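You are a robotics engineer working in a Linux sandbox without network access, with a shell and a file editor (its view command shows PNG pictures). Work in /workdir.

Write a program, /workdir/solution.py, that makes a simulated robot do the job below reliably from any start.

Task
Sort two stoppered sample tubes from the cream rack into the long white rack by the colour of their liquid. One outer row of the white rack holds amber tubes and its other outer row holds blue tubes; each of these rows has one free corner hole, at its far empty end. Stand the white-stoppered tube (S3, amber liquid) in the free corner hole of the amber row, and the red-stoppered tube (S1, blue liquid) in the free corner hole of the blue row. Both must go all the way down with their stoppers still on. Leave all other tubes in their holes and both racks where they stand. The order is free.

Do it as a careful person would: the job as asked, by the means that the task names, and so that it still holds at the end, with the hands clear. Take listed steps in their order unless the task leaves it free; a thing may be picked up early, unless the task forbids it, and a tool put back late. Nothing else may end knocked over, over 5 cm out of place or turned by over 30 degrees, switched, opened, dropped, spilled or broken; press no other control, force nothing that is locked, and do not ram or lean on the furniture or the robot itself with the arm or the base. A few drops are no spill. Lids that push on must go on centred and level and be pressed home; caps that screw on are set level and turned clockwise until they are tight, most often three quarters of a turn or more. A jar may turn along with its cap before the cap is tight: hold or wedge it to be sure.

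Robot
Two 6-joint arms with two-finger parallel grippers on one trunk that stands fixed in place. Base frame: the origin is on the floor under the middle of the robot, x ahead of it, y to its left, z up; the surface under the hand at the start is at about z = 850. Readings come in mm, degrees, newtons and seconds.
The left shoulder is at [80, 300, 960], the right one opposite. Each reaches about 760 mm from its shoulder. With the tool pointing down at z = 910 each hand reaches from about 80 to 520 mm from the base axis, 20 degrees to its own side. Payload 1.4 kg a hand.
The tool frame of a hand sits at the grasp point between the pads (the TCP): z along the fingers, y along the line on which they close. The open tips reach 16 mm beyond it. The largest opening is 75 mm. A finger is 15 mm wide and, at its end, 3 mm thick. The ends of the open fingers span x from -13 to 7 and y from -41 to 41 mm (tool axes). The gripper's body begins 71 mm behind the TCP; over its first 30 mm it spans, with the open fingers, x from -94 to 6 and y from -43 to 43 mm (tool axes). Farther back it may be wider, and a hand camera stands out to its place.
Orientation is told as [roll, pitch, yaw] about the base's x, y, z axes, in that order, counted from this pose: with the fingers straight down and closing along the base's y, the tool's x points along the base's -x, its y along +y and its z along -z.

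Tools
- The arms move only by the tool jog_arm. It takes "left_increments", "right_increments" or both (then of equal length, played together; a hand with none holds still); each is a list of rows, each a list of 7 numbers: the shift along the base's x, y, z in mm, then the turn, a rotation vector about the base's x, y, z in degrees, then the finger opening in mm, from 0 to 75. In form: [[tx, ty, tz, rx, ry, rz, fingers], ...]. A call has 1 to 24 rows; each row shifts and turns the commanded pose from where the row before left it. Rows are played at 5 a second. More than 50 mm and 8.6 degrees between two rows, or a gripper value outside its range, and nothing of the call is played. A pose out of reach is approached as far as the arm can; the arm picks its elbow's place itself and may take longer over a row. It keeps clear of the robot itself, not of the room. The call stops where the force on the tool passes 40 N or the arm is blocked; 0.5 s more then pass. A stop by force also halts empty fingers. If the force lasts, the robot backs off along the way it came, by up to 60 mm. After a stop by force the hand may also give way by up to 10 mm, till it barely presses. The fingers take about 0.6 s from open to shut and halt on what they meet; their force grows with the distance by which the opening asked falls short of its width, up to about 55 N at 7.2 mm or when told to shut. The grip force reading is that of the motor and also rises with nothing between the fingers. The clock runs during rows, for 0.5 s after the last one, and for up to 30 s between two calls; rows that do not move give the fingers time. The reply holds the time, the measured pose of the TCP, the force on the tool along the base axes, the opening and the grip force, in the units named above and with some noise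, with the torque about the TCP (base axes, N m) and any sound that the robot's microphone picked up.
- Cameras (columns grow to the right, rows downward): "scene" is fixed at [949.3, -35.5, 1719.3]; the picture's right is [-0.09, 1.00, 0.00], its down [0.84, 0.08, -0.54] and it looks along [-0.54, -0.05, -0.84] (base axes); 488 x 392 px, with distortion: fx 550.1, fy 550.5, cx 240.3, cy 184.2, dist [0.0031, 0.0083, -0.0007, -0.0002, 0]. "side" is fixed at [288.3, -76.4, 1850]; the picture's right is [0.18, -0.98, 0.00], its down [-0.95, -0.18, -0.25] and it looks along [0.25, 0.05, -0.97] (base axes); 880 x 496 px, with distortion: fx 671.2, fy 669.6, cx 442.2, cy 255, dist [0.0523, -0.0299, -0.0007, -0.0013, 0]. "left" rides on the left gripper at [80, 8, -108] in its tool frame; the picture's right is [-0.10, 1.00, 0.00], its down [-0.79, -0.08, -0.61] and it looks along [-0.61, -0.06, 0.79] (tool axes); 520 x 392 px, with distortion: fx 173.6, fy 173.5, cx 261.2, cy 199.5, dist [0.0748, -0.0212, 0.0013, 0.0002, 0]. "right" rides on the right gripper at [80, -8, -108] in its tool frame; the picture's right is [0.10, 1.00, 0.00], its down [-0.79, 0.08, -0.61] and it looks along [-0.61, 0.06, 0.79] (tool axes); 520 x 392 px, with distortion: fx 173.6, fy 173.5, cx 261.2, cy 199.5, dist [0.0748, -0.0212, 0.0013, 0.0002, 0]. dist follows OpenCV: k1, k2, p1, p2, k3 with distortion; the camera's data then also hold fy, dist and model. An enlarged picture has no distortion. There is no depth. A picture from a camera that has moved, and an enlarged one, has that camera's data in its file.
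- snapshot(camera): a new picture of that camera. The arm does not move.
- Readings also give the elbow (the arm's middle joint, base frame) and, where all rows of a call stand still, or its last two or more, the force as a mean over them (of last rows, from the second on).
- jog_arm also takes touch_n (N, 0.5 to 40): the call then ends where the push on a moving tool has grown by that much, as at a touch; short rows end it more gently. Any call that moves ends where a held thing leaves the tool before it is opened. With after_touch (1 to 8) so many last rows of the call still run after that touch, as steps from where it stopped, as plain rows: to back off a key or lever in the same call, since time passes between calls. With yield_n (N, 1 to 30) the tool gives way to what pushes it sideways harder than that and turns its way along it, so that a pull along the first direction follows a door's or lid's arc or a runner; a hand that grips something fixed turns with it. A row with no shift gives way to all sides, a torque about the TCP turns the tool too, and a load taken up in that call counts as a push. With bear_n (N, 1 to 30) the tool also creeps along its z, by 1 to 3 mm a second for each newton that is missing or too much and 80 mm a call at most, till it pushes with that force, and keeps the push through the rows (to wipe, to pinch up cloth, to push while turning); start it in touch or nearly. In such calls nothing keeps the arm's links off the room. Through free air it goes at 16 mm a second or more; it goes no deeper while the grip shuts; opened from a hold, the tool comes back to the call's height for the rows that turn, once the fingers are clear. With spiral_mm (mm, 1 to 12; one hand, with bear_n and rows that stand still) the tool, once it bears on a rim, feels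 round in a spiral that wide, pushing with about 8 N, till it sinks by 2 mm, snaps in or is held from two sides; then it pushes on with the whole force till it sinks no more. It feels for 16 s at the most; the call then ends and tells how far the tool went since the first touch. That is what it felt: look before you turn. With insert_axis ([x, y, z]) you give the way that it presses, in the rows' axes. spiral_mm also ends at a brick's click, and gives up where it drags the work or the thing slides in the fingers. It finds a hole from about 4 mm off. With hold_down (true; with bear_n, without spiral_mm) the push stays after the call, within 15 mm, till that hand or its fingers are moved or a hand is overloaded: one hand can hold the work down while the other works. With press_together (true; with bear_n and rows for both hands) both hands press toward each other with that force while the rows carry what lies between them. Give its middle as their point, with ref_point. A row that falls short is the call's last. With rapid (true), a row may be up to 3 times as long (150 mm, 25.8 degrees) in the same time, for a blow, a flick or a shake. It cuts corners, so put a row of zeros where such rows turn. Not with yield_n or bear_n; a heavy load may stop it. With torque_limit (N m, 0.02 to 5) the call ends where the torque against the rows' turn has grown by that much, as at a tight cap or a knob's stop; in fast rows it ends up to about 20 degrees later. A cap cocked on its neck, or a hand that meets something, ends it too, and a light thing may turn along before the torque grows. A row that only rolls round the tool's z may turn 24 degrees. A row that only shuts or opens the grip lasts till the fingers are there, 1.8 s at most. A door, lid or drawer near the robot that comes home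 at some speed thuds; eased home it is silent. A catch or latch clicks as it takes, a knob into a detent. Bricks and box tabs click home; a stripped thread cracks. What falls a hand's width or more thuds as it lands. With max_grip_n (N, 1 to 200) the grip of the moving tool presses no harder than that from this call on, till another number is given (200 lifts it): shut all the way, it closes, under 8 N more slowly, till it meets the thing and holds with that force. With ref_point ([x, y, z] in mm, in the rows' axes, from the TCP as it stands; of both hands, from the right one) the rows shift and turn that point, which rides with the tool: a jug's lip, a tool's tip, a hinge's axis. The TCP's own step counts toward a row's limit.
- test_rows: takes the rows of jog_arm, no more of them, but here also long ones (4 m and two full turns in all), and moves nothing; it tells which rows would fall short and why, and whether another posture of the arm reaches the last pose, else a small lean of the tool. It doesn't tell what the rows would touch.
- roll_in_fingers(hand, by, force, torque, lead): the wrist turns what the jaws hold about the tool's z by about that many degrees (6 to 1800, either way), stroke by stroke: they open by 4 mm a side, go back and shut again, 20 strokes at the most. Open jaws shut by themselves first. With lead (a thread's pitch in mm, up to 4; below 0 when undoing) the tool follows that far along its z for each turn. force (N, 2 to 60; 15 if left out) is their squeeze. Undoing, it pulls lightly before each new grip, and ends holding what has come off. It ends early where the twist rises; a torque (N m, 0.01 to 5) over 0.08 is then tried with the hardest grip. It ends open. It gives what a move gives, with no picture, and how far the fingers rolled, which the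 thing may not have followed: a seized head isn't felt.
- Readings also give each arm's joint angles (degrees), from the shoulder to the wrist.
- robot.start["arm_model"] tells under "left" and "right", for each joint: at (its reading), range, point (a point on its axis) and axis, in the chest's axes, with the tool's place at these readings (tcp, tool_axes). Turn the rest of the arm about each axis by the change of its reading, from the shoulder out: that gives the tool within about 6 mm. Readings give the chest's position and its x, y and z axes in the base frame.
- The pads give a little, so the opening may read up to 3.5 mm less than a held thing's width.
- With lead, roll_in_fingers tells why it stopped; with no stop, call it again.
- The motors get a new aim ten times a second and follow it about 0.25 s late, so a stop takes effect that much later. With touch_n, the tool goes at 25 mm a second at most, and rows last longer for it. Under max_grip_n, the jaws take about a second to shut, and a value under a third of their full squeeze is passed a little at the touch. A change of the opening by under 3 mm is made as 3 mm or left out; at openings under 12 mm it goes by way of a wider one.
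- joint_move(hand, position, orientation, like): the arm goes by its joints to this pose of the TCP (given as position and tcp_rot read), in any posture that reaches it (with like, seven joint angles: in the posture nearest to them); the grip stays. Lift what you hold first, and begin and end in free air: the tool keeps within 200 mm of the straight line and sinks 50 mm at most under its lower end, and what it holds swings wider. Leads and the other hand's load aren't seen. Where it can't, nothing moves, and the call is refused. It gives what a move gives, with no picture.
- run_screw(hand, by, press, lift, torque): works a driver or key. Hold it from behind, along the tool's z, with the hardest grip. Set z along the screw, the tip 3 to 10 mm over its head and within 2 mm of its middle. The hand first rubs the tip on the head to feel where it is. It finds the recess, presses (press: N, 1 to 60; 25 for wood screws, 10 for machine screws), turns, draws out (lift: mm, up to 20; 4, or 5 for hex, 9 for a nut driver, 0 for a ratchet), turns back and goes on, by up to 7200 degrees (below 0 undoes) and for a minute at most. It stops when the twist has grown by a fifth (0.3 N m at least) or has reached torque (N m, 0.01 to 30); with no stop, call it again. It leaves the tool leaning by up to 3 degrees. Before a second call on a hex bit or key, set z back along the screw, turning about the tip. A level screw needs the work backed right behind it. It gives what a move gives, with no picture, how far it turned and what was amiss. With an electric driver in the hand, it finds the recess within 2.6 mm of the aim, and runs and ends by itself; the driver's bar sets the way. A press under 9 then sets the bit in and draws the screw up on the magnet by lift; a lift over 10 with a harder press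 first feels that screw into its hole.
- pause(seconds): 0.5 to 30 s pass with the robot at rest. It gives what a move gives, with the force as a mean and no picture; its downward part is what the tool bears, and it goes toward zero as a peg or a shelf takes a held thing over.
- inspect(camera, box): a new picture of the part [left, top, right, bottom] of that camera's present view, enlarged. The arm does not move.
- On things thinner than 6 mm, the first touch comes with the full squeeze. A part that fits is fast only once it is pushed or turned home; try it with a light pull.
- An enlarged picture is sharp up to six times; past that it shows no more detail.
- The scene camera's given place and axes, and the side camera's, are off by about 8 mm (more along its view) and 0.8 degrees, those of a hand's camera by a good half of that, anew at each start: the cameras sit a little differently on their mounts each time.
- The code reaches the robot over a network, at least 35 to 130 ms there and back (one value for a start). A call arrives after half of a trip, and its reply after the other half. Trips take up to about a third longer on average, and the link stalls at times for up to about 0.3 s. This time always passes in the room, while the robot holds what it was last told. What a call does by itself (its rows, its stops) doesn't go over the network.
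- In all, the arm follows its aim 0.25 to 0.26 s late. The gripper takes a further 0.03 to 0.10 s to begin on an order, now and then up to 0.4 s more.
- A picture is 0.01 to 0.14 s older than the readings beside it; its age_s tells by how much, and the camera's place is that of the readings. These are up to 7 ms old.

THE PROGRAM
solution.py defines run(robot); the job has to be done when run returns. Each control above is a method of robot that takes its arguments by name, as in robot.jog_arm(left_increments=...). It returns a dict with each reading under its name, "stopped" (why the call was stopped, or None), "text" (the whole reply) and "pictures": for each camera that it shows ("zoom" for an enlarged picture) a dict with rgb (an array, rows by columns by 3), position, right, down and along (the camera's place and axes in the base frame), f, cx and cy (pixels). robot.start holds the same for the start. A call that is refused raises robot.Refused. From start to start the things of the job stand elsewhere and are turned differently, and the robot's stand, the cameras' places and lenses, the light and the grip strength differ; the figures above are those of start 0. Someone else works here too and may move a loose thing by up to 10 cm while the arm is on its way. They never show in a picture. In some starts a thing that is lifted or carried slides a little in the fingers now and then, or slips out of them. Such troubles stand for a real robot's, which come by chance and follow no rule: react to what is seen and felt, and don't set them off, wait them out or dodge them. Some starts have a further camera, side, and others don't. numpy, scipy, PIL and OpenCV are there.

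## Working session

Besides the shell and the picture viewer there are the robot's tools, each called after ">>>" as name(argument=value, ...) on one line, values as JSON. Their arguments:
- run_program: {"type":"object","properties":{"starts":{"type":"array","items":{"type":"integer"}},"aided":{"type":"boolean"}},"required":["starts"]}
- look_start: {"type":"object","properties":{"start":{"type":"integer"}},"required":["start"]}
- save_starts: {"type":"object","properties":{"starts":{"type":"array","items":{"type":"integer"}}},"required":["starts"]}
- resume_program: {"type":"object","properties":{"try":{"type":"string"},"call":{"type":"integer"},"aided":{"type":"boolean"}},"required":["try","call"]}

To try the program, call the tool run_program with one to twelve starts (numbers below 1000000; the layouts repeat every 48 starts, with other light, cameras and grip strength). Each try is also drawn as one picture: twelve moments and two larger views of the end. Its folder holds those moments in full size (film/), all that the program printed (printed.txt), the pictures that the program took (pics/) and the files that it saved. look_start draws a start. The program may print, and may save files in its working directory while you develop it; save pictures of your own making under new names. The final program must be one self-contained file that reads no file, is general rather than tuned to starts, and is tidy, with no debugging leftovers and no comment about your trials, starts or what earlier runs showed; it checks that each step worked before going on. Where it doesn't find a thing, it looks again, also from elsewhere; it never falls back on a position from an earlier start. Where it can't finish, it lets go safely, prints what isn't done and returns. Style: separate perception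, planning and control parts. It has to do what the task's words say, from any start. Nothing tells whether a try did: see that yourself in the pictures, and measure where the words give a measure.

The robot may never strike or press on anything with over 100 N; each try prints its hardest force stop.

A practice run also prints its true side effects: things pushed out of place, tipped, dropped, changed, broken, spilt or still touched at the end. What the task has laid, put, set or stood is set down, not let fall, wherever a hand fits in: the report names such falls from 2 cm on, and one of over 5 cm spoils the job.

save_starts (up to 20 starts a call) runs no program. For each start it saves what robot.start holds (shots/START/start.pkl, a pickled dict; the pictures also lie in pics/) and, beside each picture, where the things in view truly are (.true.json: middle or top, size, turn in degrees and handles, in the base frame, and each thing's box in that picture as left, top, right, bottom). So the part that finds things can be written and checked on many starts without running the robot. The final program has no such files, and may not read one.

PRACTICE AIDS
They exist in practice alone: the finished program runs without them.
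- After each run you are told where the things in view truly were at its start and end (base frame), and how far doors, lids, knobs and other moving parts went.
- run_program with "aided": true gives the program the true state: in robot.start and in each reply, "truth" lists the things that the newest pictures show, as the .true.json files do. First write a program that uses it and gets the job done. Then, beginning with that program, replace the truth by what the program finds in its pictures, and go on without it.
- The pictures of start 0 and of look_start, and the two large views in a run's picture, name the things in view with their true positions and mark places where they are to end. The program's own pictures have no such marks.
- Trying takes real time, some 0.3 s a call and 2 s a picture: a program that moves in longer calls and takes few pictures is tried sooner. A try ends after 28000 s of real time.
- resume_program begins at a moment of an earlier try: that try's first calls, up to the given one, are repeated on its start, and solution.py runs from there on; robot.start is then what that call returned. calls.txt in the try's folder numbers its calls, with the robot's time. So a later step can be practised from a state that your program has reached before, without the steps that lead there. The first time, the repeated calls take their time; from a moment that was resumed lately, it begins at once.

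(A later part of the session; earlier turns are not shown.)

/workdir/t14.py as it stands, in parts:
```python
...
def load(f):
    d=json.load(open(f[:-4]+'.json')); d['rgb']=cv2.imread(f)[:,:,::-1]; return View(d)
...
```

>>> run_program(starts=[5,33,23,38,39,2,1,4,31,6,7])

```text
start 5: the program ran to its end; ended at 645 s after 581 calls; force stops 0; side effects: none; picture: runs/058_start5/film.png
truly, at the start (base frame, mm): sample tube middle [611.0, 104.0, 905.0], turned -90.0 degrees; white rack back row hole 15 top [821.0, -256.0, 887.0], turned -90.0 degrees; sample tube middle [611.0, 156.0, 905.0], turned -90.0 degrees; white rack front row hole 1 top [755.0, -44.0, 887.0], turned -90.0 degrees; vortex mixer speed dial middle [578.0, 498.0, 883.0], turned to 0.0 degrees (shut 0.0, open 140.0); tube stopper middle [611.0, 156.0, 957.0], turned -90.0 degrees; glass test tube middle [636.0, 129.0, 905.0], turned -90.0 degrees; tube stopper middle [611.0, 104.0, 957.0], turned -90.0 degrees; vortex mixer mode dial middle [578.0, 553.0, 883.0], turned to 50.0 degrees (shut 0.0, open 100.0); cream tube rack middle [624.0, 90.0, 881.0], turned -90.0 degrees; glass test tube middle [636.0, 78.0, 905.0], turned -90.0 degrees; blank tube middle [611.0, 26.0, 905.0], turned -90.0 degrees; vortex mixer middle [665.0, 525.0, 893.0], turned -90.0 degrees; vortex mixer cup middle [677.0, 525.0, 951.0], slid to -0.0 (shut 0.0, open 3.0); glass test tube middle [757.0, -256.0, 937.0], turned -90.0 degrees; glass test tube middle [757.0, -241.0, 937.0], turned -90.0 degrees
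truly, at the end (base frame, mm): sample tube middle [820.0, -257.0, 937.0], turned -146.0 degrees; white rack back row hole 15 top [821.0, -256.0, 887.0], turned -90.0 degrees; sample tube middle [756.0, -44.0, 937.0], turned -92.0 degrees; white rack front row hole 1 top [755.0, -44.0, 887.0], turned -90.0 degrees; vortex mixer mode dial middle [578.0, 553.0, 883.0], turned to 50.0 degrees (shut 0.0, open 100.0); vortex mixer speed dial middle [578.0, 498.0, 883.0], turned to 0.0 degrees (shut 0.0, open 140.0); colorimeter power switch middle [579.0, 680.0, 881.0], turned to -9.0 degrees (shut -9.0, open 9.0); vortex mixer cup middle [677.0, 525.0, 951.0], slid to -0.0 (shut 0.0, open 3.0); glass test tube middle [757.0, -256.0, 937.0], turned -90.0 degrees; glass test tube middle [757.0, -241.0, 937.0], turned -90.0 degrees; vortex mixer middle [665.0, 525.0, 893.0], turned -90.0 degrees; glass test tube middle [757.0, -226.0, 937.0], turned -90.0 degrees; glass test tube middle [757.0, -211.0, 937.0], turned -90.0 degrees; glass test tube middle [757.0, -195.0, 937.0], turned -90.0 degrees; tube stopper middle [820.0, -257.0, 989.0], turned -146.0 degrees; glass test tube middle [756.0, -180.0, 937.0], turned -90.0 degrees
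truly, parts that move: vortex mixer speed dial turns from 0 (shut) to 140 (open) degrees: 0 at the start, 0 to 0 on the way, 0 at the end; vortex mixer mode dial turns from 0 (shut) to 100 (open) degrees: 50 at the start, 50 to 50 on the way, 50 at the end; vortex mixer cup slides from 0 (shut) to 3 (open) mm: -0 at the start, -0 to -0 on the way, -0 at the end; colorimeter power switch turns from -9 (shut) to 9 (open) degrees: -9 at the start, -9 to -9 on the way, -9 at the end; colorimeter filter dial turns from 0 (shut) to 110 (open) degrees: 0 at the start, 0 to 0 on the way, 0 at the end
noside
S1 (blue, red stopper) is in its hole
S3 (amber, white stopper) is in its hole

start 33: the program ran to its end; ended at 335 s after 324 calls; force stops 0; side effects: none; picture: runs/058_start33/film.png
truly, at the start (base frame, mm): sample tube middle [374.0, 204.0, 905.0], turned -90.0 degrees; white rack back row hole 15 top [584.0, -156.0, 887.0], turned -90.0 degrees; sample tube middle [374.0, 256.0, 905.0], turned -90.0 degrees; white rack front row hole 1 top [518.0, 56.0, 887.0], turned -90.0 degrees; glass test tube middle [399.0, 229.0, 905.0], turned -90.0 degrees; tube stopper middle [374.0, 256.0, 957.0], turned -90.0 degrees; cream tube rack middle [387.0, 190.0, 881.0], turned -90.0 degrees; glass test tube middle [399.0, 178.0, 905.0], turned -90.0 degrees; tube stopper middle [374.0, 204.0, 957.0], turned -90.0 degrees; glass test tube middle [520.0, -156.0, 937.0], turned -90.0 degrees; glass test tube middle [520.0, -141.0, 937.0], turned -90.0 degrees; blank tube middle [374.0, 126.0, 905.0], turned -90.0 degrees; glass test tube middle [520.0, -126.0, 937.0], turned -90.0 degrees; glass test tube middle [520.0, -111.0, 937.0], turned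 -90.0 degrees; glass test tube middle [519.0, -95.0, 937.0], turned -90.0 degrees; glass test tube middle [519.0, -80.0, 937.0], turned -90.0 degrees
truly, at the end (base frame, mm): sample tube middle [583.0, -156.0, 937.0], turned -130.0 degrees; white rack back row hole 15 top [584.0, -156.0, 887.0], turned -90.0 degrees; sample tube middle [519.0, 57.0, 937.0], turned -85.0 degrees; white rack front row hole 1 top [518.0, 56.0, 887.0], turned -90.0 degrees; tube stopper middle [582.0, -156.0, 989.0], turned -130.0 degrees; glass test tube middle [520.0, -156.0, 937.0], turned -90.0 degrees; glass test tube middle [520.0, -141.0, 937.0], turned -90.0 degrees; glass test tube middle [520.0, -126.0, 937.0], turned -90.0 degrees; glass test tube middle [520.0, -111.0, 937.0], turned -90.0 degrees; vortex mixer speed dial middle [578.0, 598.0, 883.0], turned to 0.0 degrees (shut 0.0, open 140.0); glass test tube middle [519.0, -95.0, 937.0], turned -90.0 degrees; vortex mixer mode dial middle [578.0, 653.0, 883.0], turned to 50.0 degrees (shut 0.0, open 100.0); controller power switch middle [637.0, -594.0, 913.0], turned to -9.0 degrees (shut -9.0, open 9.0); glass test tube middle [519.0, -80.0, 937.0], turned -90.0 degrees; glass test tube middle [519.0, -65.0, 937.0], turned -90.0 degrees; vortex mixer cup middle [677.0, 625.0, 951.0], slid to -0.0 (shut 0.0, open 3.0)
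truly, parts that move: vortex mixer speed dial turns from 0 (shut) to 140 (open) degrees: 0 at the start, 0 to 0 on the way, 0 at the end; vortex mixer mode dial turns from 0 (shut) to 100 (open) degrees: 50 at the start, 50 to 50 on the way, 50 at the end; controller power switch turns from -9 (shut) to 9 (open) degrees: -9 at the start, -9 to -9 on the way, -9 at the end; vortex mixer cup slides from 0 (shut) to 3 (open) mm: -0 at the start, -0 to -0 on the way, -0 at the end
noside
S1 (blue, red stopper) is in its hole
S3 (amber, white stopper) is in its hole

start 23: the program ran to its end; ended at 50 s after 48 calls; force stops 0; side effects: none; picture: runs/058_start23/film.png
truly, at the start (base frame, mm): sample tube middle [432.0, 254.0, 905.0], turned -90.0 degrees; white rack back row hole 15 top [642.0, -106.0, 887.0], turned -90.0 degrees; sample tube middle [432.0, 306.0, 905.0], turned -90.0 degrees; white rack front row hole 1 top [576.0, 106.0, 887.0], turned -90.0 degrees; tube stopper middle [432.0, 306.0, 957.0], turned -90.0 degrees; cream tube rack middle [445.0, 240.0, 881.0], turned -90.0 degrees; glass test tube middle [457.0, 279.0, 905.0], turned -90.0 degrees; tube stopper middle [432.0, 254.0, 957.0], turned -90.0 degrees; glass test tube middle [457.0, 228.0, 905.0], turned -90.0 degrees; blank tube middle [432.0, 176.0, 905.0], turned -90.0 degrees; glass test tube middle [578.0, -106.0, 937.0], turned -90.0 degrees; glass test tube middle [578.0, -91.0, 937.0], turned -90.0 degrees; glass test tube middle [578.0, -76.0, 937.0], turned -90.0 degrees; glass test tube middle [578.0, -61.0, 937.0], turned -90.0 degrees; glass test tube middle [577.0, -45.0, 937.0], turned -90.0 degrees; glass test tube middle [577.0, -30.0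, 937.0], turned -90.0 degrees
truly, at the end (base frame, mm): sample tube middle [432.0, 254.0, 905.0], turned -90.0 degrees; white rack back row hole 15 top [642.0, -106.0, 887.0], turned -90.0 degrees; sample tube middle [432.0, 306.0, 905.0], turned -90.0 degrees; white rack front row hole 1 top [576.0, 106.0, 887.0], turned -90.0 degrees; tube stopper middle [432.0, 306.0, 957.0], turned -90.0 degrees; glass test tube middle [578.0, -106.0, 937.0], turned -90.0 degrees; controller power switch middle [687.0, -544.0, 913.0], turned to -9.0 degrees (shut -9.0, open 9.0); glass test tube middle [578.0, -91.0, 937.0], turned -90.0 degrees; vortex mixer speed dial middle [628.0, 648.0, 883.0], turned to 0.0 degrees (shut 0.0, open 140.0); glass test tube middle [578.0, -76.0, 937.0], turned -90.0 degrees; tube stopper middle [432.0, 254.0, 957.0], turned -90.0 degrees; glass test tube middle [578.0, -61.0, 937.0], turned -90.0 degrees; vortex mixer mode dial middle [628.0, 703.0, 883.0], turned to 50.0 degrees (shut 0.0, open 100.0); controller test button middle [685.0, -609.0, 909.0], slid to -0.0 (shut 0.0, open 2.0); glass test tube middle [457.0, 279.0, 905.0], turned -90.0 degrees; glass test tube middle [577.0, -45.0, 937.0], turned -90.0 degrees
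truly, parts that move: controller power switch turns from -9 (shut) to 9 (open) degrees: -9 at the start, -9 to -9 on the way, -9 at the end; vortex mixer speed dial turns from 0 (shut) to 140 (open) degrees: 0 at the start, 0 to 0 on the way, 0 at the end; vortex mixer mode dial turns from 0 (shut) to 100 (open) degrees: 50 at the start, 50 to 50 on the way, 50 at the end; controller test button slides from 0 (shut) to 2 (open) mm: -0 at the start, -0 to -0 on the way, -0 at the end
noside
the white rack isn't seen
the white rack isn't seen
the white rack isn't seen
the white rack isn't seen
the white rack isn't seen
S1 (blue, red stopper) is NOT in its hole
S3 (amber, white stopper) is NOT in its hole

start 38: the program ran to its end; ended at 44 s after 38 calls; force stops 0; side effects: none; picture: runs/058_start38/film.png
truly, at the start (base frame, mm): sample tube middle [437.0, 161.0, 905.0], turned -90.0 degrees; sample tube middle [437.0, 213.0, 905.0], turned -90.0 degrees; white rack front row hole 1 top [581.0, 13.0, 887.0], turned -90.0 degrees; tube stopper middle [437.0, 213.0, 957.0], turned -90.0 degrees; glass test tube middle [462.0, 186.0, 905.0], turned -90.0 degrees; tube stopper middle [437.0, 161.0, 957.0], turned -90.0 degrees; cream tube rack middle [450.0, 147.0, 881.0], turned -90.0 degrees; glass test tube middle [462.0, 135.0, 905.0], turned -90.0 degrees; glass test tube middle [583.0, -199.0, 937.0], turned -90.0 degrees; blank tube middle [437.0, 83.0, 905.0], turned -90.0 degrees; glass test tube middle [583.0, -184.0, 937.0], turned -90.0 degrees; glass test tube middle [583.0, -169.0, 937.0], turned -90.0 degrees; glass test tube middle [583.0, -154.0, 937.0], turned -90.0 degrees; glass test tube middle [582.0, -138.0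, 937.0], turned -90.0 degrees; glass test tube middle [582.0, -123.0, 937.0], turned -90.0 degrees; vortex mixer speed dial middle [578.0, 498.0, 883.0], turned to 0.0 degrees (shut 0.0, open 140.0)
truly, at the end (base frame, mm): sample tube middle [437.0, 161.0, 905.0], turned -90.0 degrees; white rack back row hole 15 top [647.0, -199.0, 887.0], turned -90.0 degrees; sample tube middle [437.0, 213.0, 905.0], turned -90.0 degrees; white rack front row hole 1 top [581.0, 13.0, 887.0], turned -90.0 degrees; glass test tube middle [583.0, -199.0, 937.0], turned -90.0 degrees; glass test tube middle [583.0, -184.0, 937.0], turned -90.0 degrees; glass test tube middle [583.0, -169.0, 937.0], turned -90.0 degrees; glass test tube middle [583.0, -154.0, 937.0], turned -90.0 degrees; vortex mixer mode dial middle [578.0, 553.0, 883.0], turned to 50.0 degrees (shut 0.0, open 100.0); glass test tube middle [582.0, -138.0, 937.0], turned -90.0 degrees; vortex mixer speed dial middle [578.0, 498.0, 883.0], turned to 0.0 degrees (shut 0.0, open 140.0); glass test tube middle [582.0, -123.0, 937.0], turned -90.0 degrees; colorimeter filter dial middle [614.0, 684.0, 921.0], turned to 0.0 degrees (shut 0.0, open 110.0); colorimeter power switch middle [579.0, 680.0, 881.0], turned to -9.0 degrees (shut -9.0, open 9.0); glass test tube middle [582.0, -108.0, 937.0], turned -90.0 degrees; vortex mixer cup middle [677.0, 525.0, 951.0], slid to -0.0 (shut 0.0, open 3.0)
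truly, parts that move: vortex mixer speed dial turns from 0 (shut) to 140 (open) degrees: 0 at the start, 0 to 0 on the way, 0 at the end; vortex mixer mode dial turns from 0 (shut) to 100 (open) degrees: 50 at the start, 50 to 50 on the way, 50 at the end; colorimeter filter dial turns from 0 (shut) to 110 (open) degrees: 0 at the start, 0 to 0 on the way, 0 at the end; colorimeter power switch turns from -9 (shut) to 9 (open) degrees: -9 at the start, -9 to -9 on the way, -9 at the end; vortex mixer cup slides from 0 (shut) to 3 (open) mm: -0 at the start, -0 to -0 on the way, -0 at the end; colorimeter read button slides from 0 (shut) to 2 (open) mm: -0 at the start, -0 to -0 on the way, -0 at the end
noside
the cream rack isn't seen
the cream rack isn't seen
the cream rack isn't seen
the cream rack isn't seen
the cream rack isn't seen
S1 (blue, red stopper) is NOT in its hole
S3 (amber, white stopper) is NOT in its hole

start 39: the program ran to its end; ended at 356 s after 352 calls; force stops 0; side effects: none; picture: runs/058_start39/film.png
truly, at the start (base frame, mm): sample tube middle [539.0, 204.0, 905.0], turned -90.0 degrees; white rack back row hole 15 top [749.0, -156.0, 887.0], turned -90.0 degrees; sample tube middle [539.0, 256.0, 905.0], turned -90.0 degrees; white rack front row hole 1 top [683.0, 56.0, 887.0], turned -90.0 degrees; tube stopper middle [539.0, 256.0, 957.0], turned -90.0 degrees; glass test tube middle [564.0, 229.0, 905.0], turned -90.0 degrees; tube stopper middle [539.0, 204.0, 957.0], turned -90.0 degrees; cream tube rack middle [552.0, 190.0, 881.0], turned -90.0 degrees; glass test tube middle [564.0, 178.0, 905.0], turned -90.0 degrees; blank tube middle [539.0, 126.0, 905.0], turned -90.0 degrees; glass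 test tube middle [685.0, -156.0, 937.0], turned -90.0 degrees; glass test tube middle [685.0, -141.0, 937.0], turned -90.0 degrees; glass test tube middle [685.0, -126.0, 937.0], turned -90.0 degrees; glass test tube middle [685.0, -111.0, 937.0], turned -90.0 degrees; glass test tube middle [684.0, -95.0, 937.0], turned -90.0 degrees; glass test tube middle [684.0, -80.0, 937.0], turned -90.0 degrees
truly, at the end (base frame, mm): sample tube middle [748.0, -157.0, 937.0], turned -117.0 degrees; white rack back row hole 15 top [749.0, -156.0, 887.0], turned -90.0 degrees; sample tube middle [682.0, 56.0, 937.0], turned -89.0 degrees; white rack front row hole 1 top [683.0, 56.0, 887.0], turned -90.0 degrees; glass test tube middle [685.0, -156.0, 937.0], turned -90.0 degrees; vortex mixer speed dial middle [628.0, 598.0, 883.0], turned to 0.0 degrees (shut 0.0, open 140.0); vortex mixer mode dial middle [628.0, 653.0, 883.0], turned to 50.0 degrees (shut 0.0, open 100.0); glass test tube middle [685.0, -141.0, 937.0], turned -90.0 degrees; tube stopper middle [748.0, -158.0, 989.0], turned -117.0 degrees; controller power switch middle [687.0, -594.0, 913.0], turned to -9.0 degrees (shut -9.0, open 9.0); glass test tube middle [685.0, -126.0, 937.0], turned -90.0 degrees; glass test tube middle [685.0, -111.0, 937.0], turned -90.0 degrees; glass test tube middle [684.0, -95.0, 937.0], turned -90.0 degrees; vortex mixer cup middle [727.0, 625.0, 951.0], slid to -0.0 (shut 0.0, open 3.0); glass test tube middle [684.0, -80.0, 937.0], turned -90.0 degrees; colorimeter filter dial middle [664.0, 784.0, 921.0], turned to 0.0 degrees (shut 0.0, open 110.0)
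truly, parts that move: vortex mixer speed dial turns from 0 (shut) to 140 (open) degrees: 0 at the start, 0 to 0 on the way, 0 at the end; vortex mixer mode dial turns from 0 (shut) to 100 (open) degrees: 50 at the start, 50 to 50 on the way, 50 at the end; controller power switch turns from -9 (shut) to 9 (open) degrees: -9 at the start, -9 to -9 on the way, -9 at the end; vortex mixer cup slides from 0 (shut) to 3 (open) mm: -0 at the start, -0 to -0 on the way, -0 at the end; controller test button slides from 0 (shut) to 2 (open) mm: -0 at the start, -0 to -0 on the way, -0 at the end; colorimeter filter dial turns from 0 (shut) to 110 (open) degrees: 0 at the start, 0 to 0 on the way, 0 at the end
noside
S1 (blue, red stopper) is in its hole
S3 (amber, white stopper) is in its hole

start 2: the program ran to its end; ended at 287 s after 305 calls; force stops 0; side effects: none; picture: runs/058_start2/film.png
truly, at the start (base frame, mm): sample tube middle [437.0, 247.0, 905.0], turned -90.0 degrees; white rack back row hole 15 top [647.0, -114.0, 887.0], turned -90.0 degrees; sample tube middle [437.0, 299.0, 905.0], turned -90.0 degrees; white rack front row hole 1 top [581.0, 98.0, 887.0], turned -90.0 degrees; tube stopper middle [437.0, 299.0, 957.0], turned -90.0 degrees; tube stopper middle [437.0, 247.0, 957.0], turned -90.0 degrees; glass test tube middle [462.0, 272.0, 905.0], turned -90.0 degrees; cream tube rack middle [450.0, 233.0, 881.0], turned -90.0 degrees; glass test tube middle [462.0, 221.0, 905.0], turned -90.0 degrees; blank tube middle [437.0, 169.0, 905.0], turned -90.0 degrees; glass test tube middle [583.0, -114.0, 937.0], turned -90.0 degrees; glass test tube middle [583.0, -99.0, 937.0], turned -90.0 degrees; glass test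 tube middle [583.0, -84.0, 937.0], turned -90.0 degrees; glass test tube middle [583.0, -69.0, 937.0], turned -90.0 degrees; glass test tube middle [582.0, -53.0, 937.0], turned -90.0 degrees; glass test tube middle [582.0, -38.0, 937.0], turned -90.0 degrees
truly, at the end (base frame, mm): sample tube middle [436.0, 246.0, 905.0], turned -90.0 degrees; white rack back row hole 15 top [647.0, -114.0, 887.0], turned -90.0 degrees; sample tube middle [437.0, 296.0, 905.0], turned -78.0 degrees; white rack front row hole 1 top [581.0, 98.0, 887.0], turned -90.0 degrees; vortex mixer speed dial middle [578.0, 598.0, 883.0], turned to 0.0 degrees (shut 0.0, open 140.0); vortex mixer mode dial middle [578.0, 653.0, 883.0], turned to 50.0 degrees (shut 0.0, open 100.0); tube stopper middle [439.0, 297.0, 957.0], turned -78.0 degrees; glass test tube middle [583.0, -114.0, 937.0], turned -90.0 degrees; controller power switch middle [637.0, -594.0, 913.0], turned to -9.0 degrees (shut -9.0, open 9.0); vortex mixer cup middle [677.0, 625.0, 951.0], slid to -0.0 (shut 0.0, open 3.0); glass test tube middle [583.0, -99.0, 937.0], turned -90.0 degrees; glass test tube middle [583.0, -84.0, 937.0], turned -90.0 degrees; tube stopper middle [436.0, 247.0, 957.0], turned -90.0 degrees; vortex mixer middle [665.0, 625.0, 893.0], turned -90.0 degrees; glass test tube middle [583.0, -69.0, 937.0], turned -90.0 degrees; colorimeter filter dial middle [614.0, 784.0, 921.0], turned to 0.0 degrees (shut 0.0, open 110.0)
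truly, parts that move: vortex mixer speed dial turns from 0 (shut) to 140 (open) degrees: 0 at the start, 0 to 0 on the way, 0 at the end; vortex mixer mode dial turns from 0 (shut) to 100 (open) degrees: 50 at the start, 50 to 50 on the way, 50 at the end; vortex mixer cup slides from 0 (shut) to 3 (open) mm: -0 at the start, -0 to -0 on the way, -0 at the end; controller power switch turns from -9 (shut) to 9 (open) degrees: -9 at the start, -9 to -9 on the way, -9 at the end; colorimeter filter dial turns from 0 (shut) to 110 (open) degrees: 0 at the start, 0 to 0 on the way, 0 at the end
back
forced
forced
S1 (blue, red stopper) is NOT in its hole
S3 (amber, white stopper) is NOT in its hole

start 1: the program ran to its end; ended at 300 s after 294 calls; force stops 0; side effects: none; picture: runs/058_start1/film.png
truly, at the start (base frame, mm): sample tube middle [559.0, 204.0, 905.0], turned -90.0 degrees; white rack back row hole 15 top [769.0, -156.0, 887.0], turned -90.0 degrees; sample tube middle [559.0, 256.0, 905.0], turned -90.0 degrees; white rack front row hole 1 top [703.0, 56.0, 887.0], turned -90.0 degrees; tube stopper middle [559.0, 256.0, 957.0], turned -90.0 degrees; glass test tube middle [584.0, 229.0, 905.0], turned -90.0 degrees; tube stopper middle [559.0, 204.0, 957.0], turned -90.0 degrees; cream tube rack middle [572.0, 190.0, 881.0], turned -90.0 degrees; glass test tube middle [584.0, 178.0, 905.0], turned -90.0 degrees; blank tube middle [559.0, 126.0, 905.0], turned -90.0 degrees; glass test tube middle [705.0, -156.0, 937.0], turned -90.0 degrees; glass test tube middle [705.0, -141.0, 937.0], turned -90.0 degrees; vortex mixer speed dial middle [578.0, 598.0, 883.0], turned to 0.0 degrees (shut 0.0, open 140.0); glass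 test tube middle [705.0, -126.0, 937.0], turned -90.0 degrees; glass test tube middle [705.0, -111.0, 937.0], turned -90.0 degrees; glass test tube middle [704.0, -95.0, 937.0], turned -90.0 degrees
truly, at the end (base frame, mm): sample tube middle [559.0, 204.0, 905.0], turned -90.0 degrees; white rack back row hole 15 top [769.0, -156.0, 887.0], turned -90.0 degrees; sample tube middle [558.0, 255.0, 905.0], turned -89.0 degrees; white rack front row hole 1 top [703.0, 56.0, 887.0], turned -90.0 degrees; vortex mixer speed dial middle [578.0, 598.0, 883.0], turned to 0.0 degrees (shut 0.0, open 140.0); vortex mixer mode dial middle [578.0, 653.0, 883.0], turned to 50.0 degrees (shut 0.0, open 100.0); controller power switch middle [637.0, -594.0, 913.0], turned to -9.0 degrees (shut -9.0, open 9.0); vortex mixer cup middle [677.0, 625.0, 951.0], slid to -0.0 (shut 0.0, open 3.0); glass test tube middle [705.0, -156.0, 937.0], turned -90.0 degrees; vortex mixer middle [665.0, 625.0, 893.0], turned -90.0 degrees; colorimeter filter dial middle [614.0, 784.0, 921.0], turned to 0.0 degrees (shut 0.0, open 110.0); glass test tube middle [705.0, -141.0, 937.0], turned -90.0 degrees; glass test tube middle [705.0, -126.0, 937.0], turned -90.0 degrees; controller test button middle [635.0, -659.0, 909.0], slid to -0.0 (shut 0.0, open 2.0); glass test tube middle [705.0, -111.0, 937.0], turned -90.0 degrees; tube stopper middle [557.0, 255.0, 957.0], turned -89.0 degrees
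truly, parts that move: vortex mixer speed dial turns from 0 (shut) to 140 (open) degrees: 0 at the start, 0 to 0 on the way, 0 at the end; vortex mixer mode dial turns from 0 (shut) to 100 (open) degrees: 50 at the start, 50 to 50 on the way, 50 at the end; vortex mixer cup slides from 0 (shut) to 3 (open) mm: -0 at the start, -0 to -0 on the way, -0 at the end; controller power switch turns from -9 (shut) to 9 (open) degrees: -9 at the start, -9 to -9 on the way, -9 at the end; colorimeter filter dial turns from 0 (shut) to 110 (open) degrees: 0 at the start, 0 to 0 on the way, 0 at the end; controller test button slides from 0 (shut) to 2 (open) mm: -0 at the start, -0 to -0 on the way, -0 at the end
back
forced
forced
S1 (blue, red stopper) is NOT in its hole
S3 (amber, white stopper) is NOT in its hole

start 4: the program ran to its end; ended at 281 s after 246 calls; force stops 0; side effects: none; picture: runs/058_start4/film.png
truly, at the start (base frame, mm): sample tube middle [437.0, 77.0, 905.0], turned -90.0 degrees; white rack back row hole 15 top [647.0, -283.0, 887.0], turned -90.0 degrees; sample tube middle [437.0, 129.0, 905.0], turned -90.0 degrees; white rack front row hole 1 top [581.0, -71.0, 887.0], turned -90.0 degrees; tube stopper middle [437.0, 129.0, 957.0], turned -90.0 degrees; glass test tube middle [583.0, -283.0, 937.0], turned -90.0 degrees; glass test tube middle [583.0, -268.0, 937.0], turned -90.0 degrees; glass test tube middle [583.0, -253.0, 937.0], turned -90.0 degrees; glass test tube middle [583.0, -238.0, 937.0], turned -90.0 degrees; glass test tube middle [582.0, -222.0, 937.0], turned -90.0 degrees; glass test tube middle [462.0, 102.0, 905.0], turned -90.0 degrees; glass test tube middle [582.0, -207.0, 937.0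], turned -90.0 degrees; glass test tube middle [582.0, -192.0, 937.0], turned -90.0 degrees; tube stopper middle [437.0, 77.0, 957.0], turned -90.0 degrees; cream tube rack middle [450.0, 63.0, 881.0], turned -90.0 degrees; white test tube rack middle [614.0, -168.0, 908.0], turned -90.0 degrees
truly, at the end (base frame, mm): sample tube middle [437.0, 77.0, 905.0], turned -90.0 degrees; white rack back row hole 15 top [647.0, -283.0, 887.0], turned -90.0 degrees; sample tube middle [197.0, 7.0, 53.0], turned 13.0 degrees; white rack front row hole 1 top [581.0, -71.0, 887.0], turned -90.0 degrees; glass test tube middle [583.0, -283.0, 937.0], turned -90.0 degrees; glass test tube middle [583.0, -268.0, 937.0], turned -90.0 degrees; glass test tube middle [583.0, -253.0, 937.0], turned -90.0 degrees; glass test tube middle [583.0, -238.0, 937.0], turned -90.0 degrees; glass test tube middle [582.0, -222.0, 937.0], turned -90.0 degrees; glass test tube middle [582.0, -207.0, 937.0], turned -90.0 degrees; glass test tube middle [582.0, -192.0, 937.0], turned -90.0 degrees; vortex mixer speed dial middle [578.0, 648.0, 883.0], turned to 0.0 degrees (shut 0.0, open 140.0); controller power switch middle [637.0, -544.0, 913.0], turned to -9.0 degrees (shut -9.0, open 9.0); vortex mixer mode dial middle [578.0, 703.0, 883.0], turned to 50.0 degrees (shut 0.0, open 100.0); glass test tube middle [647.0, -176.0, 937.0], turned -90.0 degrees; glass test tube middle [647.0, -161.0, 937.0], turned -90.0 degrees
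truly, parts that move: vortex mixer speed dial turns from 0 (shut) to 140 (open) degrees: 0 at the start, 0 to 0 on the way, 0 at the end; controller power switch turns from -9 (shut) to 9 (open) degrees: -9 at the start, -9 to -9 on the way, -9 at the end; vortex mixer cup slides from 0 (shut) to 3 (open) mm: -0 at the start, -0 to -0 on the way, -0 at the end; vortex mixer mode dial turns from 0 (shut) to 100 (open) degrees: 50 at the start, 50 to 50 on the way, 50 at the end; colorimeter filter dial turns from 0 (shut) to 110 (open) degrees: 0 at the start, 0 to 0 on the way, 0 at the end
lay
forced
forced
S1 (blue, red stopper) is NOT in its hole
S3 (amber, white stopper) is NOT in its hole

start 31: the program ran to its end; ended at 325 s after 295 calls; force stops 0; side effects: sample was dropped, not set down; picture: runs/058_start31/film.png
truly, at the start (base frame, mm): sample tube middle [574.0, 254.0, 905.0], turned -90.0 degrees; white rack back row hole 15 top [784.0, -106.0, 887.0], turned -90.0 degrees; sample tube middle [574.0, 306.0, 905.0], turned -90.0 degrees; white rack front row hole 1 top [718.0, 106.0, 887.0], turned -90.0 degrees; tube stopper middle [574.0, 306.0, 957.0], turned -90.0 degrees; tube stopper middle [574.0, 254.0, 957.0], turned -90.0 degrees; cream tube rack middle [587.0, 240.0, 881.0], turned -90.0 degrees; glass test tube middle [599.0, 279.0, 905.0], turned -90.0 degrees; glass test tube middle [599.0, 228.0, 905.0], turned -90.0 degrees; blank tube middle [574.0, 176.0, 905.0], turned -90.0 degrees; controller power switch middle [637.0, -544.0, 913.0], turned to -9.0 degrees (shut -9.0, open 9.0); glass test tube middle [720.0, -106.0, 937.0], turned -90.0 degrees; glass test tube middle [720.0, -91.0, 937.0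], turned -90.0 degrees; controller test button middle [635.0, -609.0, 909.0], slid to -0.0 (shut 0.0, open 2.0); vortex mixer speed dial middle [578.0, 648.0, 883.0], turned to 0.0 degrees (shut 0.0, open 140.0); glass test tube middle [720.0, -76.0, 937.0], turned -90.0 degrees
truly, at the end (base frame, mm): sample tube middle [573.0, 254.0, 905.0], turned -90.0 degrees; white rack back row hole 15 top [784.0, -106.0, 887.0], turned -90.0 degrees; sample tube middle [417.0, 307.0, 856.0], turned -89.0 degrees; white rack front row hole 1 top [718.0, 106.0, 887.0], turned -90.0 degrees; controller power switch middle [637.0, -544.0, 913.0], turned to -9.0 degrees (shut -9.0, open 9.0); vortex mixer speed dial middle [578.0, 648.0, 883.0], turned to 0.0 degrees (shut 0.0, open 140.0); vortex mixer mode dial middle [578.0, 703.0, 883.0], turned to 50.0 degrees (shut 0.0, open 100.0); controller test button middle [635.0, -609.0, 909.0], slid to -0.0 (shut 0.0, open 2.0); vortex mixer cup middle [677.0, 675.0, 951.0], slid to -0.0 (shut 0.0, open 3.0); tube stopper middle [469.0, 309.0, 857.0], turned -89.0 degrees; vortex mixer middle [665.0, 675.0, 893.0], turned -90.0 degrees; controller reset button middle [633.0, -654.0, 909.0], slid to -0.0 (shut 0.0, open 2.0); tube stopper middle [573.0, 255.0, 957.0], turned -90.0 degrees; glass test tube middle [720.0, -106.0, 937.0], turned -90.0 degrees; colorimeter power switch middle [579.0, 830.0, 881.0], turned to -9.0 degrees (shut -9.0, open 9.0); colorimeter filter dial middle [614.0, 834.0, 921.0], turned to 0.0 degrees (shut 0.0, open 110.0)
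truly, parts that move: controller power switch turns from -9 (shut) to 9 (open) degrees: -9 at the start, -9 to -9 on the way, -9 at the end; controller test button slides from 0 (shut) to 2 (open) mm: -0 at the start, -0 to -0 on the way, -0 at the end; vortex mixer speed dial turns from 0 (shut) to 140 (open) degrees: 0 at the start, 0 to 0 on the way, 0 at the end; vortex mixer mode dial turns from 0 (shut) to 100 (open) degrees: 50 at the start, 50 to 50 on the way, 50 at the end; vortex mixer cup slides from 0 (shut) to 3 (open) mm: -0 at the start, -0 to -0 on the way, -0 at the end; controller reset button slides from 0 (shut) to 2 (open) mm: -0 at the start, -0 to -0 on the way, -0 at the end; colorimeter power switch turns from -9 (shut) to 9 (open) degrees: -9 at the start, -9 to -9 on the way, -9 at the end; colorimeter filter dial turns from 0 (shut) to 110 (open) degrees: 0 at the start, 0 to 0 on the way, 0 at the end
lay
forced
forced
S1 (blue, red stopper) is NOT in its hole
S3 (amber, white stopper) is NOT in its hole

start 6: the program ran to its end; ended at 375 s after 351 calls; force stops 0; side effects: none; picture: runs/058_start6/film.png
truly, at the start (base frame, mm): sample tube middle [437.0, 277.0, 905.0], turned -90.0 degrees; white rack back row hole 15 top [647.0, -83.0, 887.0], turned -90.0 degrees; sample tube middle [437.0, 329.0, 905.0], turned -90.0 degrees; white rack front row hole 1 top [581.0, 129.0, 887.0], turned -90.0 degrees; cream tube rack middle [450.0, 263.0, 881.0], turned -90.0 degrees; tube stopper middle [437.0, 277.0, 957.0], turned -90.0 degrees; tube stopper middle [437.0, 329.0, 957.0], turned -90.0 degrees; glass test tube middle [462.0, 302.0, 905.0], turned -90.0 degrees; glass test tube middle [462.0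, 251.0, 905.0], turned -90.0 degrees; blank tube middle [437.0, 199.0, 905.0], turned -90.0 degrees; glass test tube middle [583.0, -83.0, 937.0], turned -90.0 degrees; glass test tube middle [583.0, -68.0, 937.0], turned -90.0 degrees; glass test tube middle [583.0, -53.0, 937.0], turned -90.0 degrees; glass test tube middle [583.0, -38.0, 937.0], turned -90.0 degrees; glass test tube middle [582.0, -22.0, 937.0], turned -90.0 degrees; glass test tube middle [582.0, -7.0, 937.0], turned -90.0 degrees
truly, at the end (base frame, mm): sample tube middle [646.0, -84.0, 937.0], turned -117.0 degrees; white rack back row hole 15 top [647.0, -83.0, 887.0], turned -90.0 degrees; sample tube middle [582.0, 129.0, 937.0], turned -101.0 degrees; white rack front row hole 1 top [581.0, 129.0, 887.0], turned -90.0 degrees; vortex mixer speed dial middle [578.0, 548.0, 883.0], turned to 0.0 degrees (shut 0.0, open 140.0); vortex mixer mode dial middle [578.0, 603.0, 883.0], turned to 50.0 degrees (shut 0.0, open 100.0); vortex mixer cup middle [677.0, 575.0, 951.0], slid to -0.0 (shut 0.0, open 3.0); colorimeter filter dial middle [614.0, 734.0, 921.0], turned to 0.0 degrees (shut 0.0, open 110.0); colorimeter power switch middle [579.0, 730.0, 881.0], turned to -9.0 degrees (shut -9.0, open 9.0); glass test tube middle [464.0, 302.0, 905.0], turned -90.0 degrees; tube stopper middle [646.0, -85.0, 989.0], turned -117.0 degrees; vortex mixer middle [665.0, 575.0, 893.0], turned -90.0 degrees; glass test tube middle [583.0, -83.0, 937.0], turned -90.0 degrees; glass test tube middle [583.0, -68.0, 937.0], turned -90.0 degrees; colorimeter read button middle [610.0, 789.0, 912.0], slid to -0.0 (shut 0.0, open 2.0); controller power switch middle [637.0, -644.0, 913.0], turned to -9.0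 degrees (shut -9.0, open 9.0)
truly, parts that move: vortex mixer speed dial turns from 0 (shut) to 140 (open) degrees: 0 at the start, 0 to 0 on the way, 0 at the end; vortex mixer mode dial turns from 0 (shut) to 100 (open) degrees: 50 at the start, 50 to 50 on the way, 50 at the end; vortex mixer cup slides from 0 (shut) to 3 (open) mm: -0 at the start, -0 to -0 on the way, -0 at the end; colorimeter filter dial turns from 0 (shut) to 110 (open) degrees: 0 at the start, 0 to 0 on the way, 0 at the end; colorimeter power switch turns from -9 (shut) to 9 (open) degrees: -9 at the start, -9 to -9 on the way, -9 at the end; colorimeter read button slides from 0 (shut) to 2 (open) mm: -0 at the start, -0 to -0 on the way, -0 at the end; controller power switch turns from -9 (shut) to 9 (open) degrees: -9 at the start, -9 to -9 on the way, -9 at the end
moved
the left camera doesn't see the cream rack where it should be
S1 (blue, red stopper) is in its hole
S3 (amber, white stopper) is in its hole

start 7: the program ran to its end; ended at 389 s after 376 calls; force stops 0; side effects: none; picture: runs/058_start7/film.png
truly, at the start (base frame, mm): sample tube middle [437.0, 405.0, 905.0], turned -90.0 degrees; white rack back row hole 15 top [647.0, 45.0, 887.0], turned -90.0 degrees; sample tube middle [437.0, 457.0, 905.0], turned -90.0 degrees; white rack front row hole 1 top [581.0, 257.0, 887.0], turned -90.0 degrees; tube stopper middle [437.0, 457.0, 957.0], turned -90.0 degrees; glass test tube middle [462.0, 430.0, 905.0], turned -90.0 degrees; tube stopper middle [437.0, 405.0, 957.0], turned -90.0 degrees; cream tube rack middle [450.0, 391.0, 881.0], turned -90.0 degrees; controller power switch middle [637.0, -544.0, 913.0], turned to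 -9.0 degrees (shut -9.0, open 9.0); glass test tube middle [462.0, 379.0, 905.0], turned -90.0 degrees; blank tube middle [437.0, 327.0, 905.0], turned -90.0 degrees; vortex mixer speed dial middle [578.0, 648.0, 883.0], turned to 0.0 degrees (shut 0.0, open 140.0); controller test button middle [635.0, -609.0, 909.0], slid to -0.0 (shut 0.0, open 2.0); vortex mixer mode dial middle [578.0, 703.0, 883.0], turned to 50.0 degrees (shut 0.0, open 100.0); glass test tube middle [583.0, 45.0, 937.0], turned -90.0 degrees; glass test tube middle [583.0, 60.0, 937.0], turned -90.0 degrees
truly, at the end (base frame, mm): sample tube middle [647.0, 45.0, 937.0], turned -132.0 degrees; white rack back row hole 15 top [647.0, 45.0, 887.0], turned -90.0 degrees; sample tube middle [582.0, 258.0, 937.0], turned -115.0 degrees; white rack front row hole 1 top [581.0, 257.0, 887.0], turned -90.0 degrees; glass test tube middle [460.0, 430.0, 905.0], turned -89.0 degrees; glass test tube middle [460.0, 379.0, 905.0], turned -89.0 degrees; cream tube rack middle [448.0, 391.0, 881.0], turned -89.0 degrees; vortex mixer speed dial middle [578.0, 648.0, 883.0], turned to 0.0 degrees (shut 0.0, open 140.0); blank tube middle [437.0, 325.0, 905.0], turned -89.0 degrees; vortex mixer mode dial middle [578.0, 703.0, 883.0], turned to 50.0 degrees (shut 0.0, open 100.0); controller power switch middle [637.0, -544.0, 913.0], turned to -9.0 degrees (shut -9.0, open 9.0); vortex mixer cup middle [677.0, 675.0, 951.0], slid to -0.0 (shut 0.0, open 3.0); vortex mixer middle [665.0, 675.0, 893.0], turned -90.0 degrees; controller test button middle [635.0, -609.0, 909.0], slid to -0.0 (shut 0.0, open 2.0); tube stopper middle [583.0, 258.0, 989.0], turned -115.0 degrees; colorimeter power switch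 middle [579.0, 830.0, 881.0], turned to -9.0 degrees (shut -9.0, open 9.0)
truly, parts that move: controller power switch turns from -9 (shut) to 9 (open) degrees: -9 at the start, -9 to -9 on the way, -9 at the end; vortex mixer speed dial turns from 0 (shut) to 140 (open) degrees: 0 at the start, 0 to 0 on the way, 0 at the end; controller test button slides from 0 (shut) to 2 (open) mm: -0 at the start, -0 to -0 on the way, -0 at the end; vortex mixer mode dial turns from 0 (shut) to 100 (open) degrees: 50 at the start, 50 to 50 on the way, 50 at the end; vortex mixer cup slides from 0 (shut) to 3 (open) mm: -0 at the start, -0 to -0 on the way, -0 at the end; colorimeter power switch turns from -9 (shut) to 9 (open) degrees: -9 at the start, -9 to -9 on the way, -9 at the end
moved
the left camera doesn't see the cream rack where it should be
the left camera doesn't see the white rack where it should be
S1 (blue, red stopper) is in its hole
S3 (amber, white stopper) is in its hole
```

```bash
cd /workdir; for s in 23 38 5 33 39; do grep -h search runs/058_start$s/log.txt | head -2| cut -c1-150; done; python - <<'EOF'
import cv2,glob,numpy as np
ims=[]
for s in (23,38):
    f=sorted(glob.glob(f'runs/058_start{s}/pics/*_scene.png')); print(f[:3]); ims.append(cv2.resize(cv2.imread(f[1]),None,fx=1.5,fy=1.5))
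cv2.imwrite('v/a.png',np.hstack(ims))
EOF
```

```text
[10] search scene cream None (array([441.2, 221.8, 864.]), array([-0., -0., 0.]))
[14] search scene white None (array([604.3, -19.2, 866.5]), array([-0. , -0.4, 0.2]))
[12] search scene cream None (array([443.2, 139. , 843.9]), array([-0.8, 0.7, 0.2]))
[18] search scene cream None (array([444.3, 141.7, 841.8]), array([-0.9, 0.4, 0.3]))
[10] search scene cream None (array([643. , 78.8, 862.9]), array([-0.5, -0.1, 0.8]))
[12] search scene white None (array([805. , -166.5, 860.2]), array([-1.2, 1.7, 1.1]))
[10] search scene cream None (array([382.1, 184.1, 853.4]), array([-0.6, -0. , -0.1]))
[12] search scene white None (array([547.5, -56.2, 861.2]), array([-0.9, 0.4, 0.3]))
[10] search scene cream None (array([552.5, 173.1, 849.7]), array([0.8, 0.5, 179.4]))
[12] search scene white None (array([714.3, -65.8, 848.2]), array([-0.1, 0.1, -0.3]))
['runs/058_start23/pics/000_scene.png', 'runs/058_start23/pics/012_scene.png', 'runs/058_start23/pics/014_scene.png']
['runs/058_start38/pics/000_scene.png', 'runs/058_start38/pics/012_scene.png', 'runs/058_start38/pics/018_scene.png']
```

View /workdir/v/a.png

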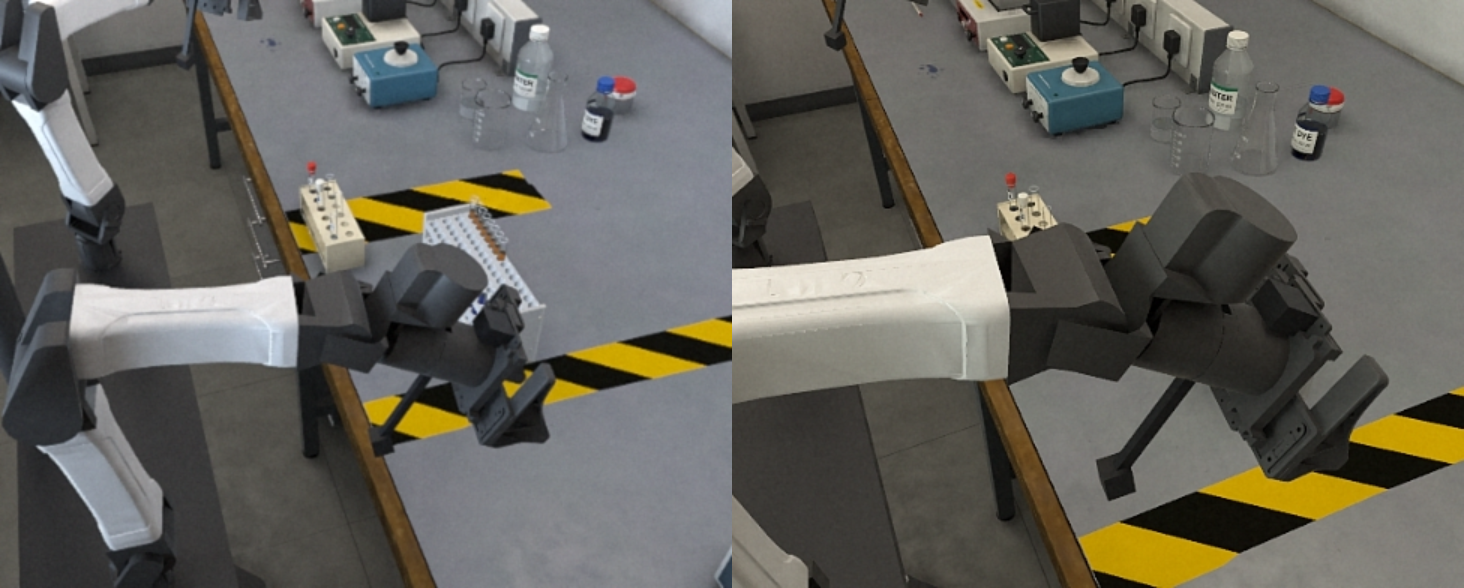

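```bash
cd /workdir; python - <<'EOF'
import pickle,glob,numpy as np,cv2
np.set_printoptions(precision=0,suppress=True,linewidth=200)
P=[];ims=[]
for s in range(40):
    st=pickle.load(open(f'shots/{s}/start.pkl','rb')); p=st['pictures']
    P.append(np.r_[s,p['scene']['position'],p['side']['position']])
    if s in (4,7,23,38,5,11): ims.append(cv2.resize(p['side']['rgb'][...,::-1],(600,338)))
P=np.array(P); print(P[np.argsort(P[:,2])][::2,:4].astype(int).tolist()); print(P[:,4:].min(0),P[:,4:].max(0))
cv2.imwrite('v/a.png',np.vstack([np.hstack(ims[:2]),np.hstack(ims[2:4]),np.hstack(ims[4:])]))
EOF
```

```text
[[16, 104, -1130, 2041], [8, -139, -999, 2086], [23, 153, -838, 1779], [1, 282, -822, 1831], [11, 151, -712, 1914], [7, 1080, -653, 1874], [12, 205, -613, 1507], [24, 287, -605, 1570], [38, 205, -594, 1526], [6, 293, -565, 1586], [25, 364, -553, 1615], [36, 311, -460, 1685], [17, 1052, -172, 1630], [33, 1029, -35, 1993], [28, 1131, -26, 1959], [9, 1096, 19, 1932], [22, 1092, 44, 1485], [14, 881, 96, 1693], [10, 572, 476, 1701], [30, 899, 1132, 1795]]
[  -1. -268. 1788.] [ 844.  234. 2276.]
```

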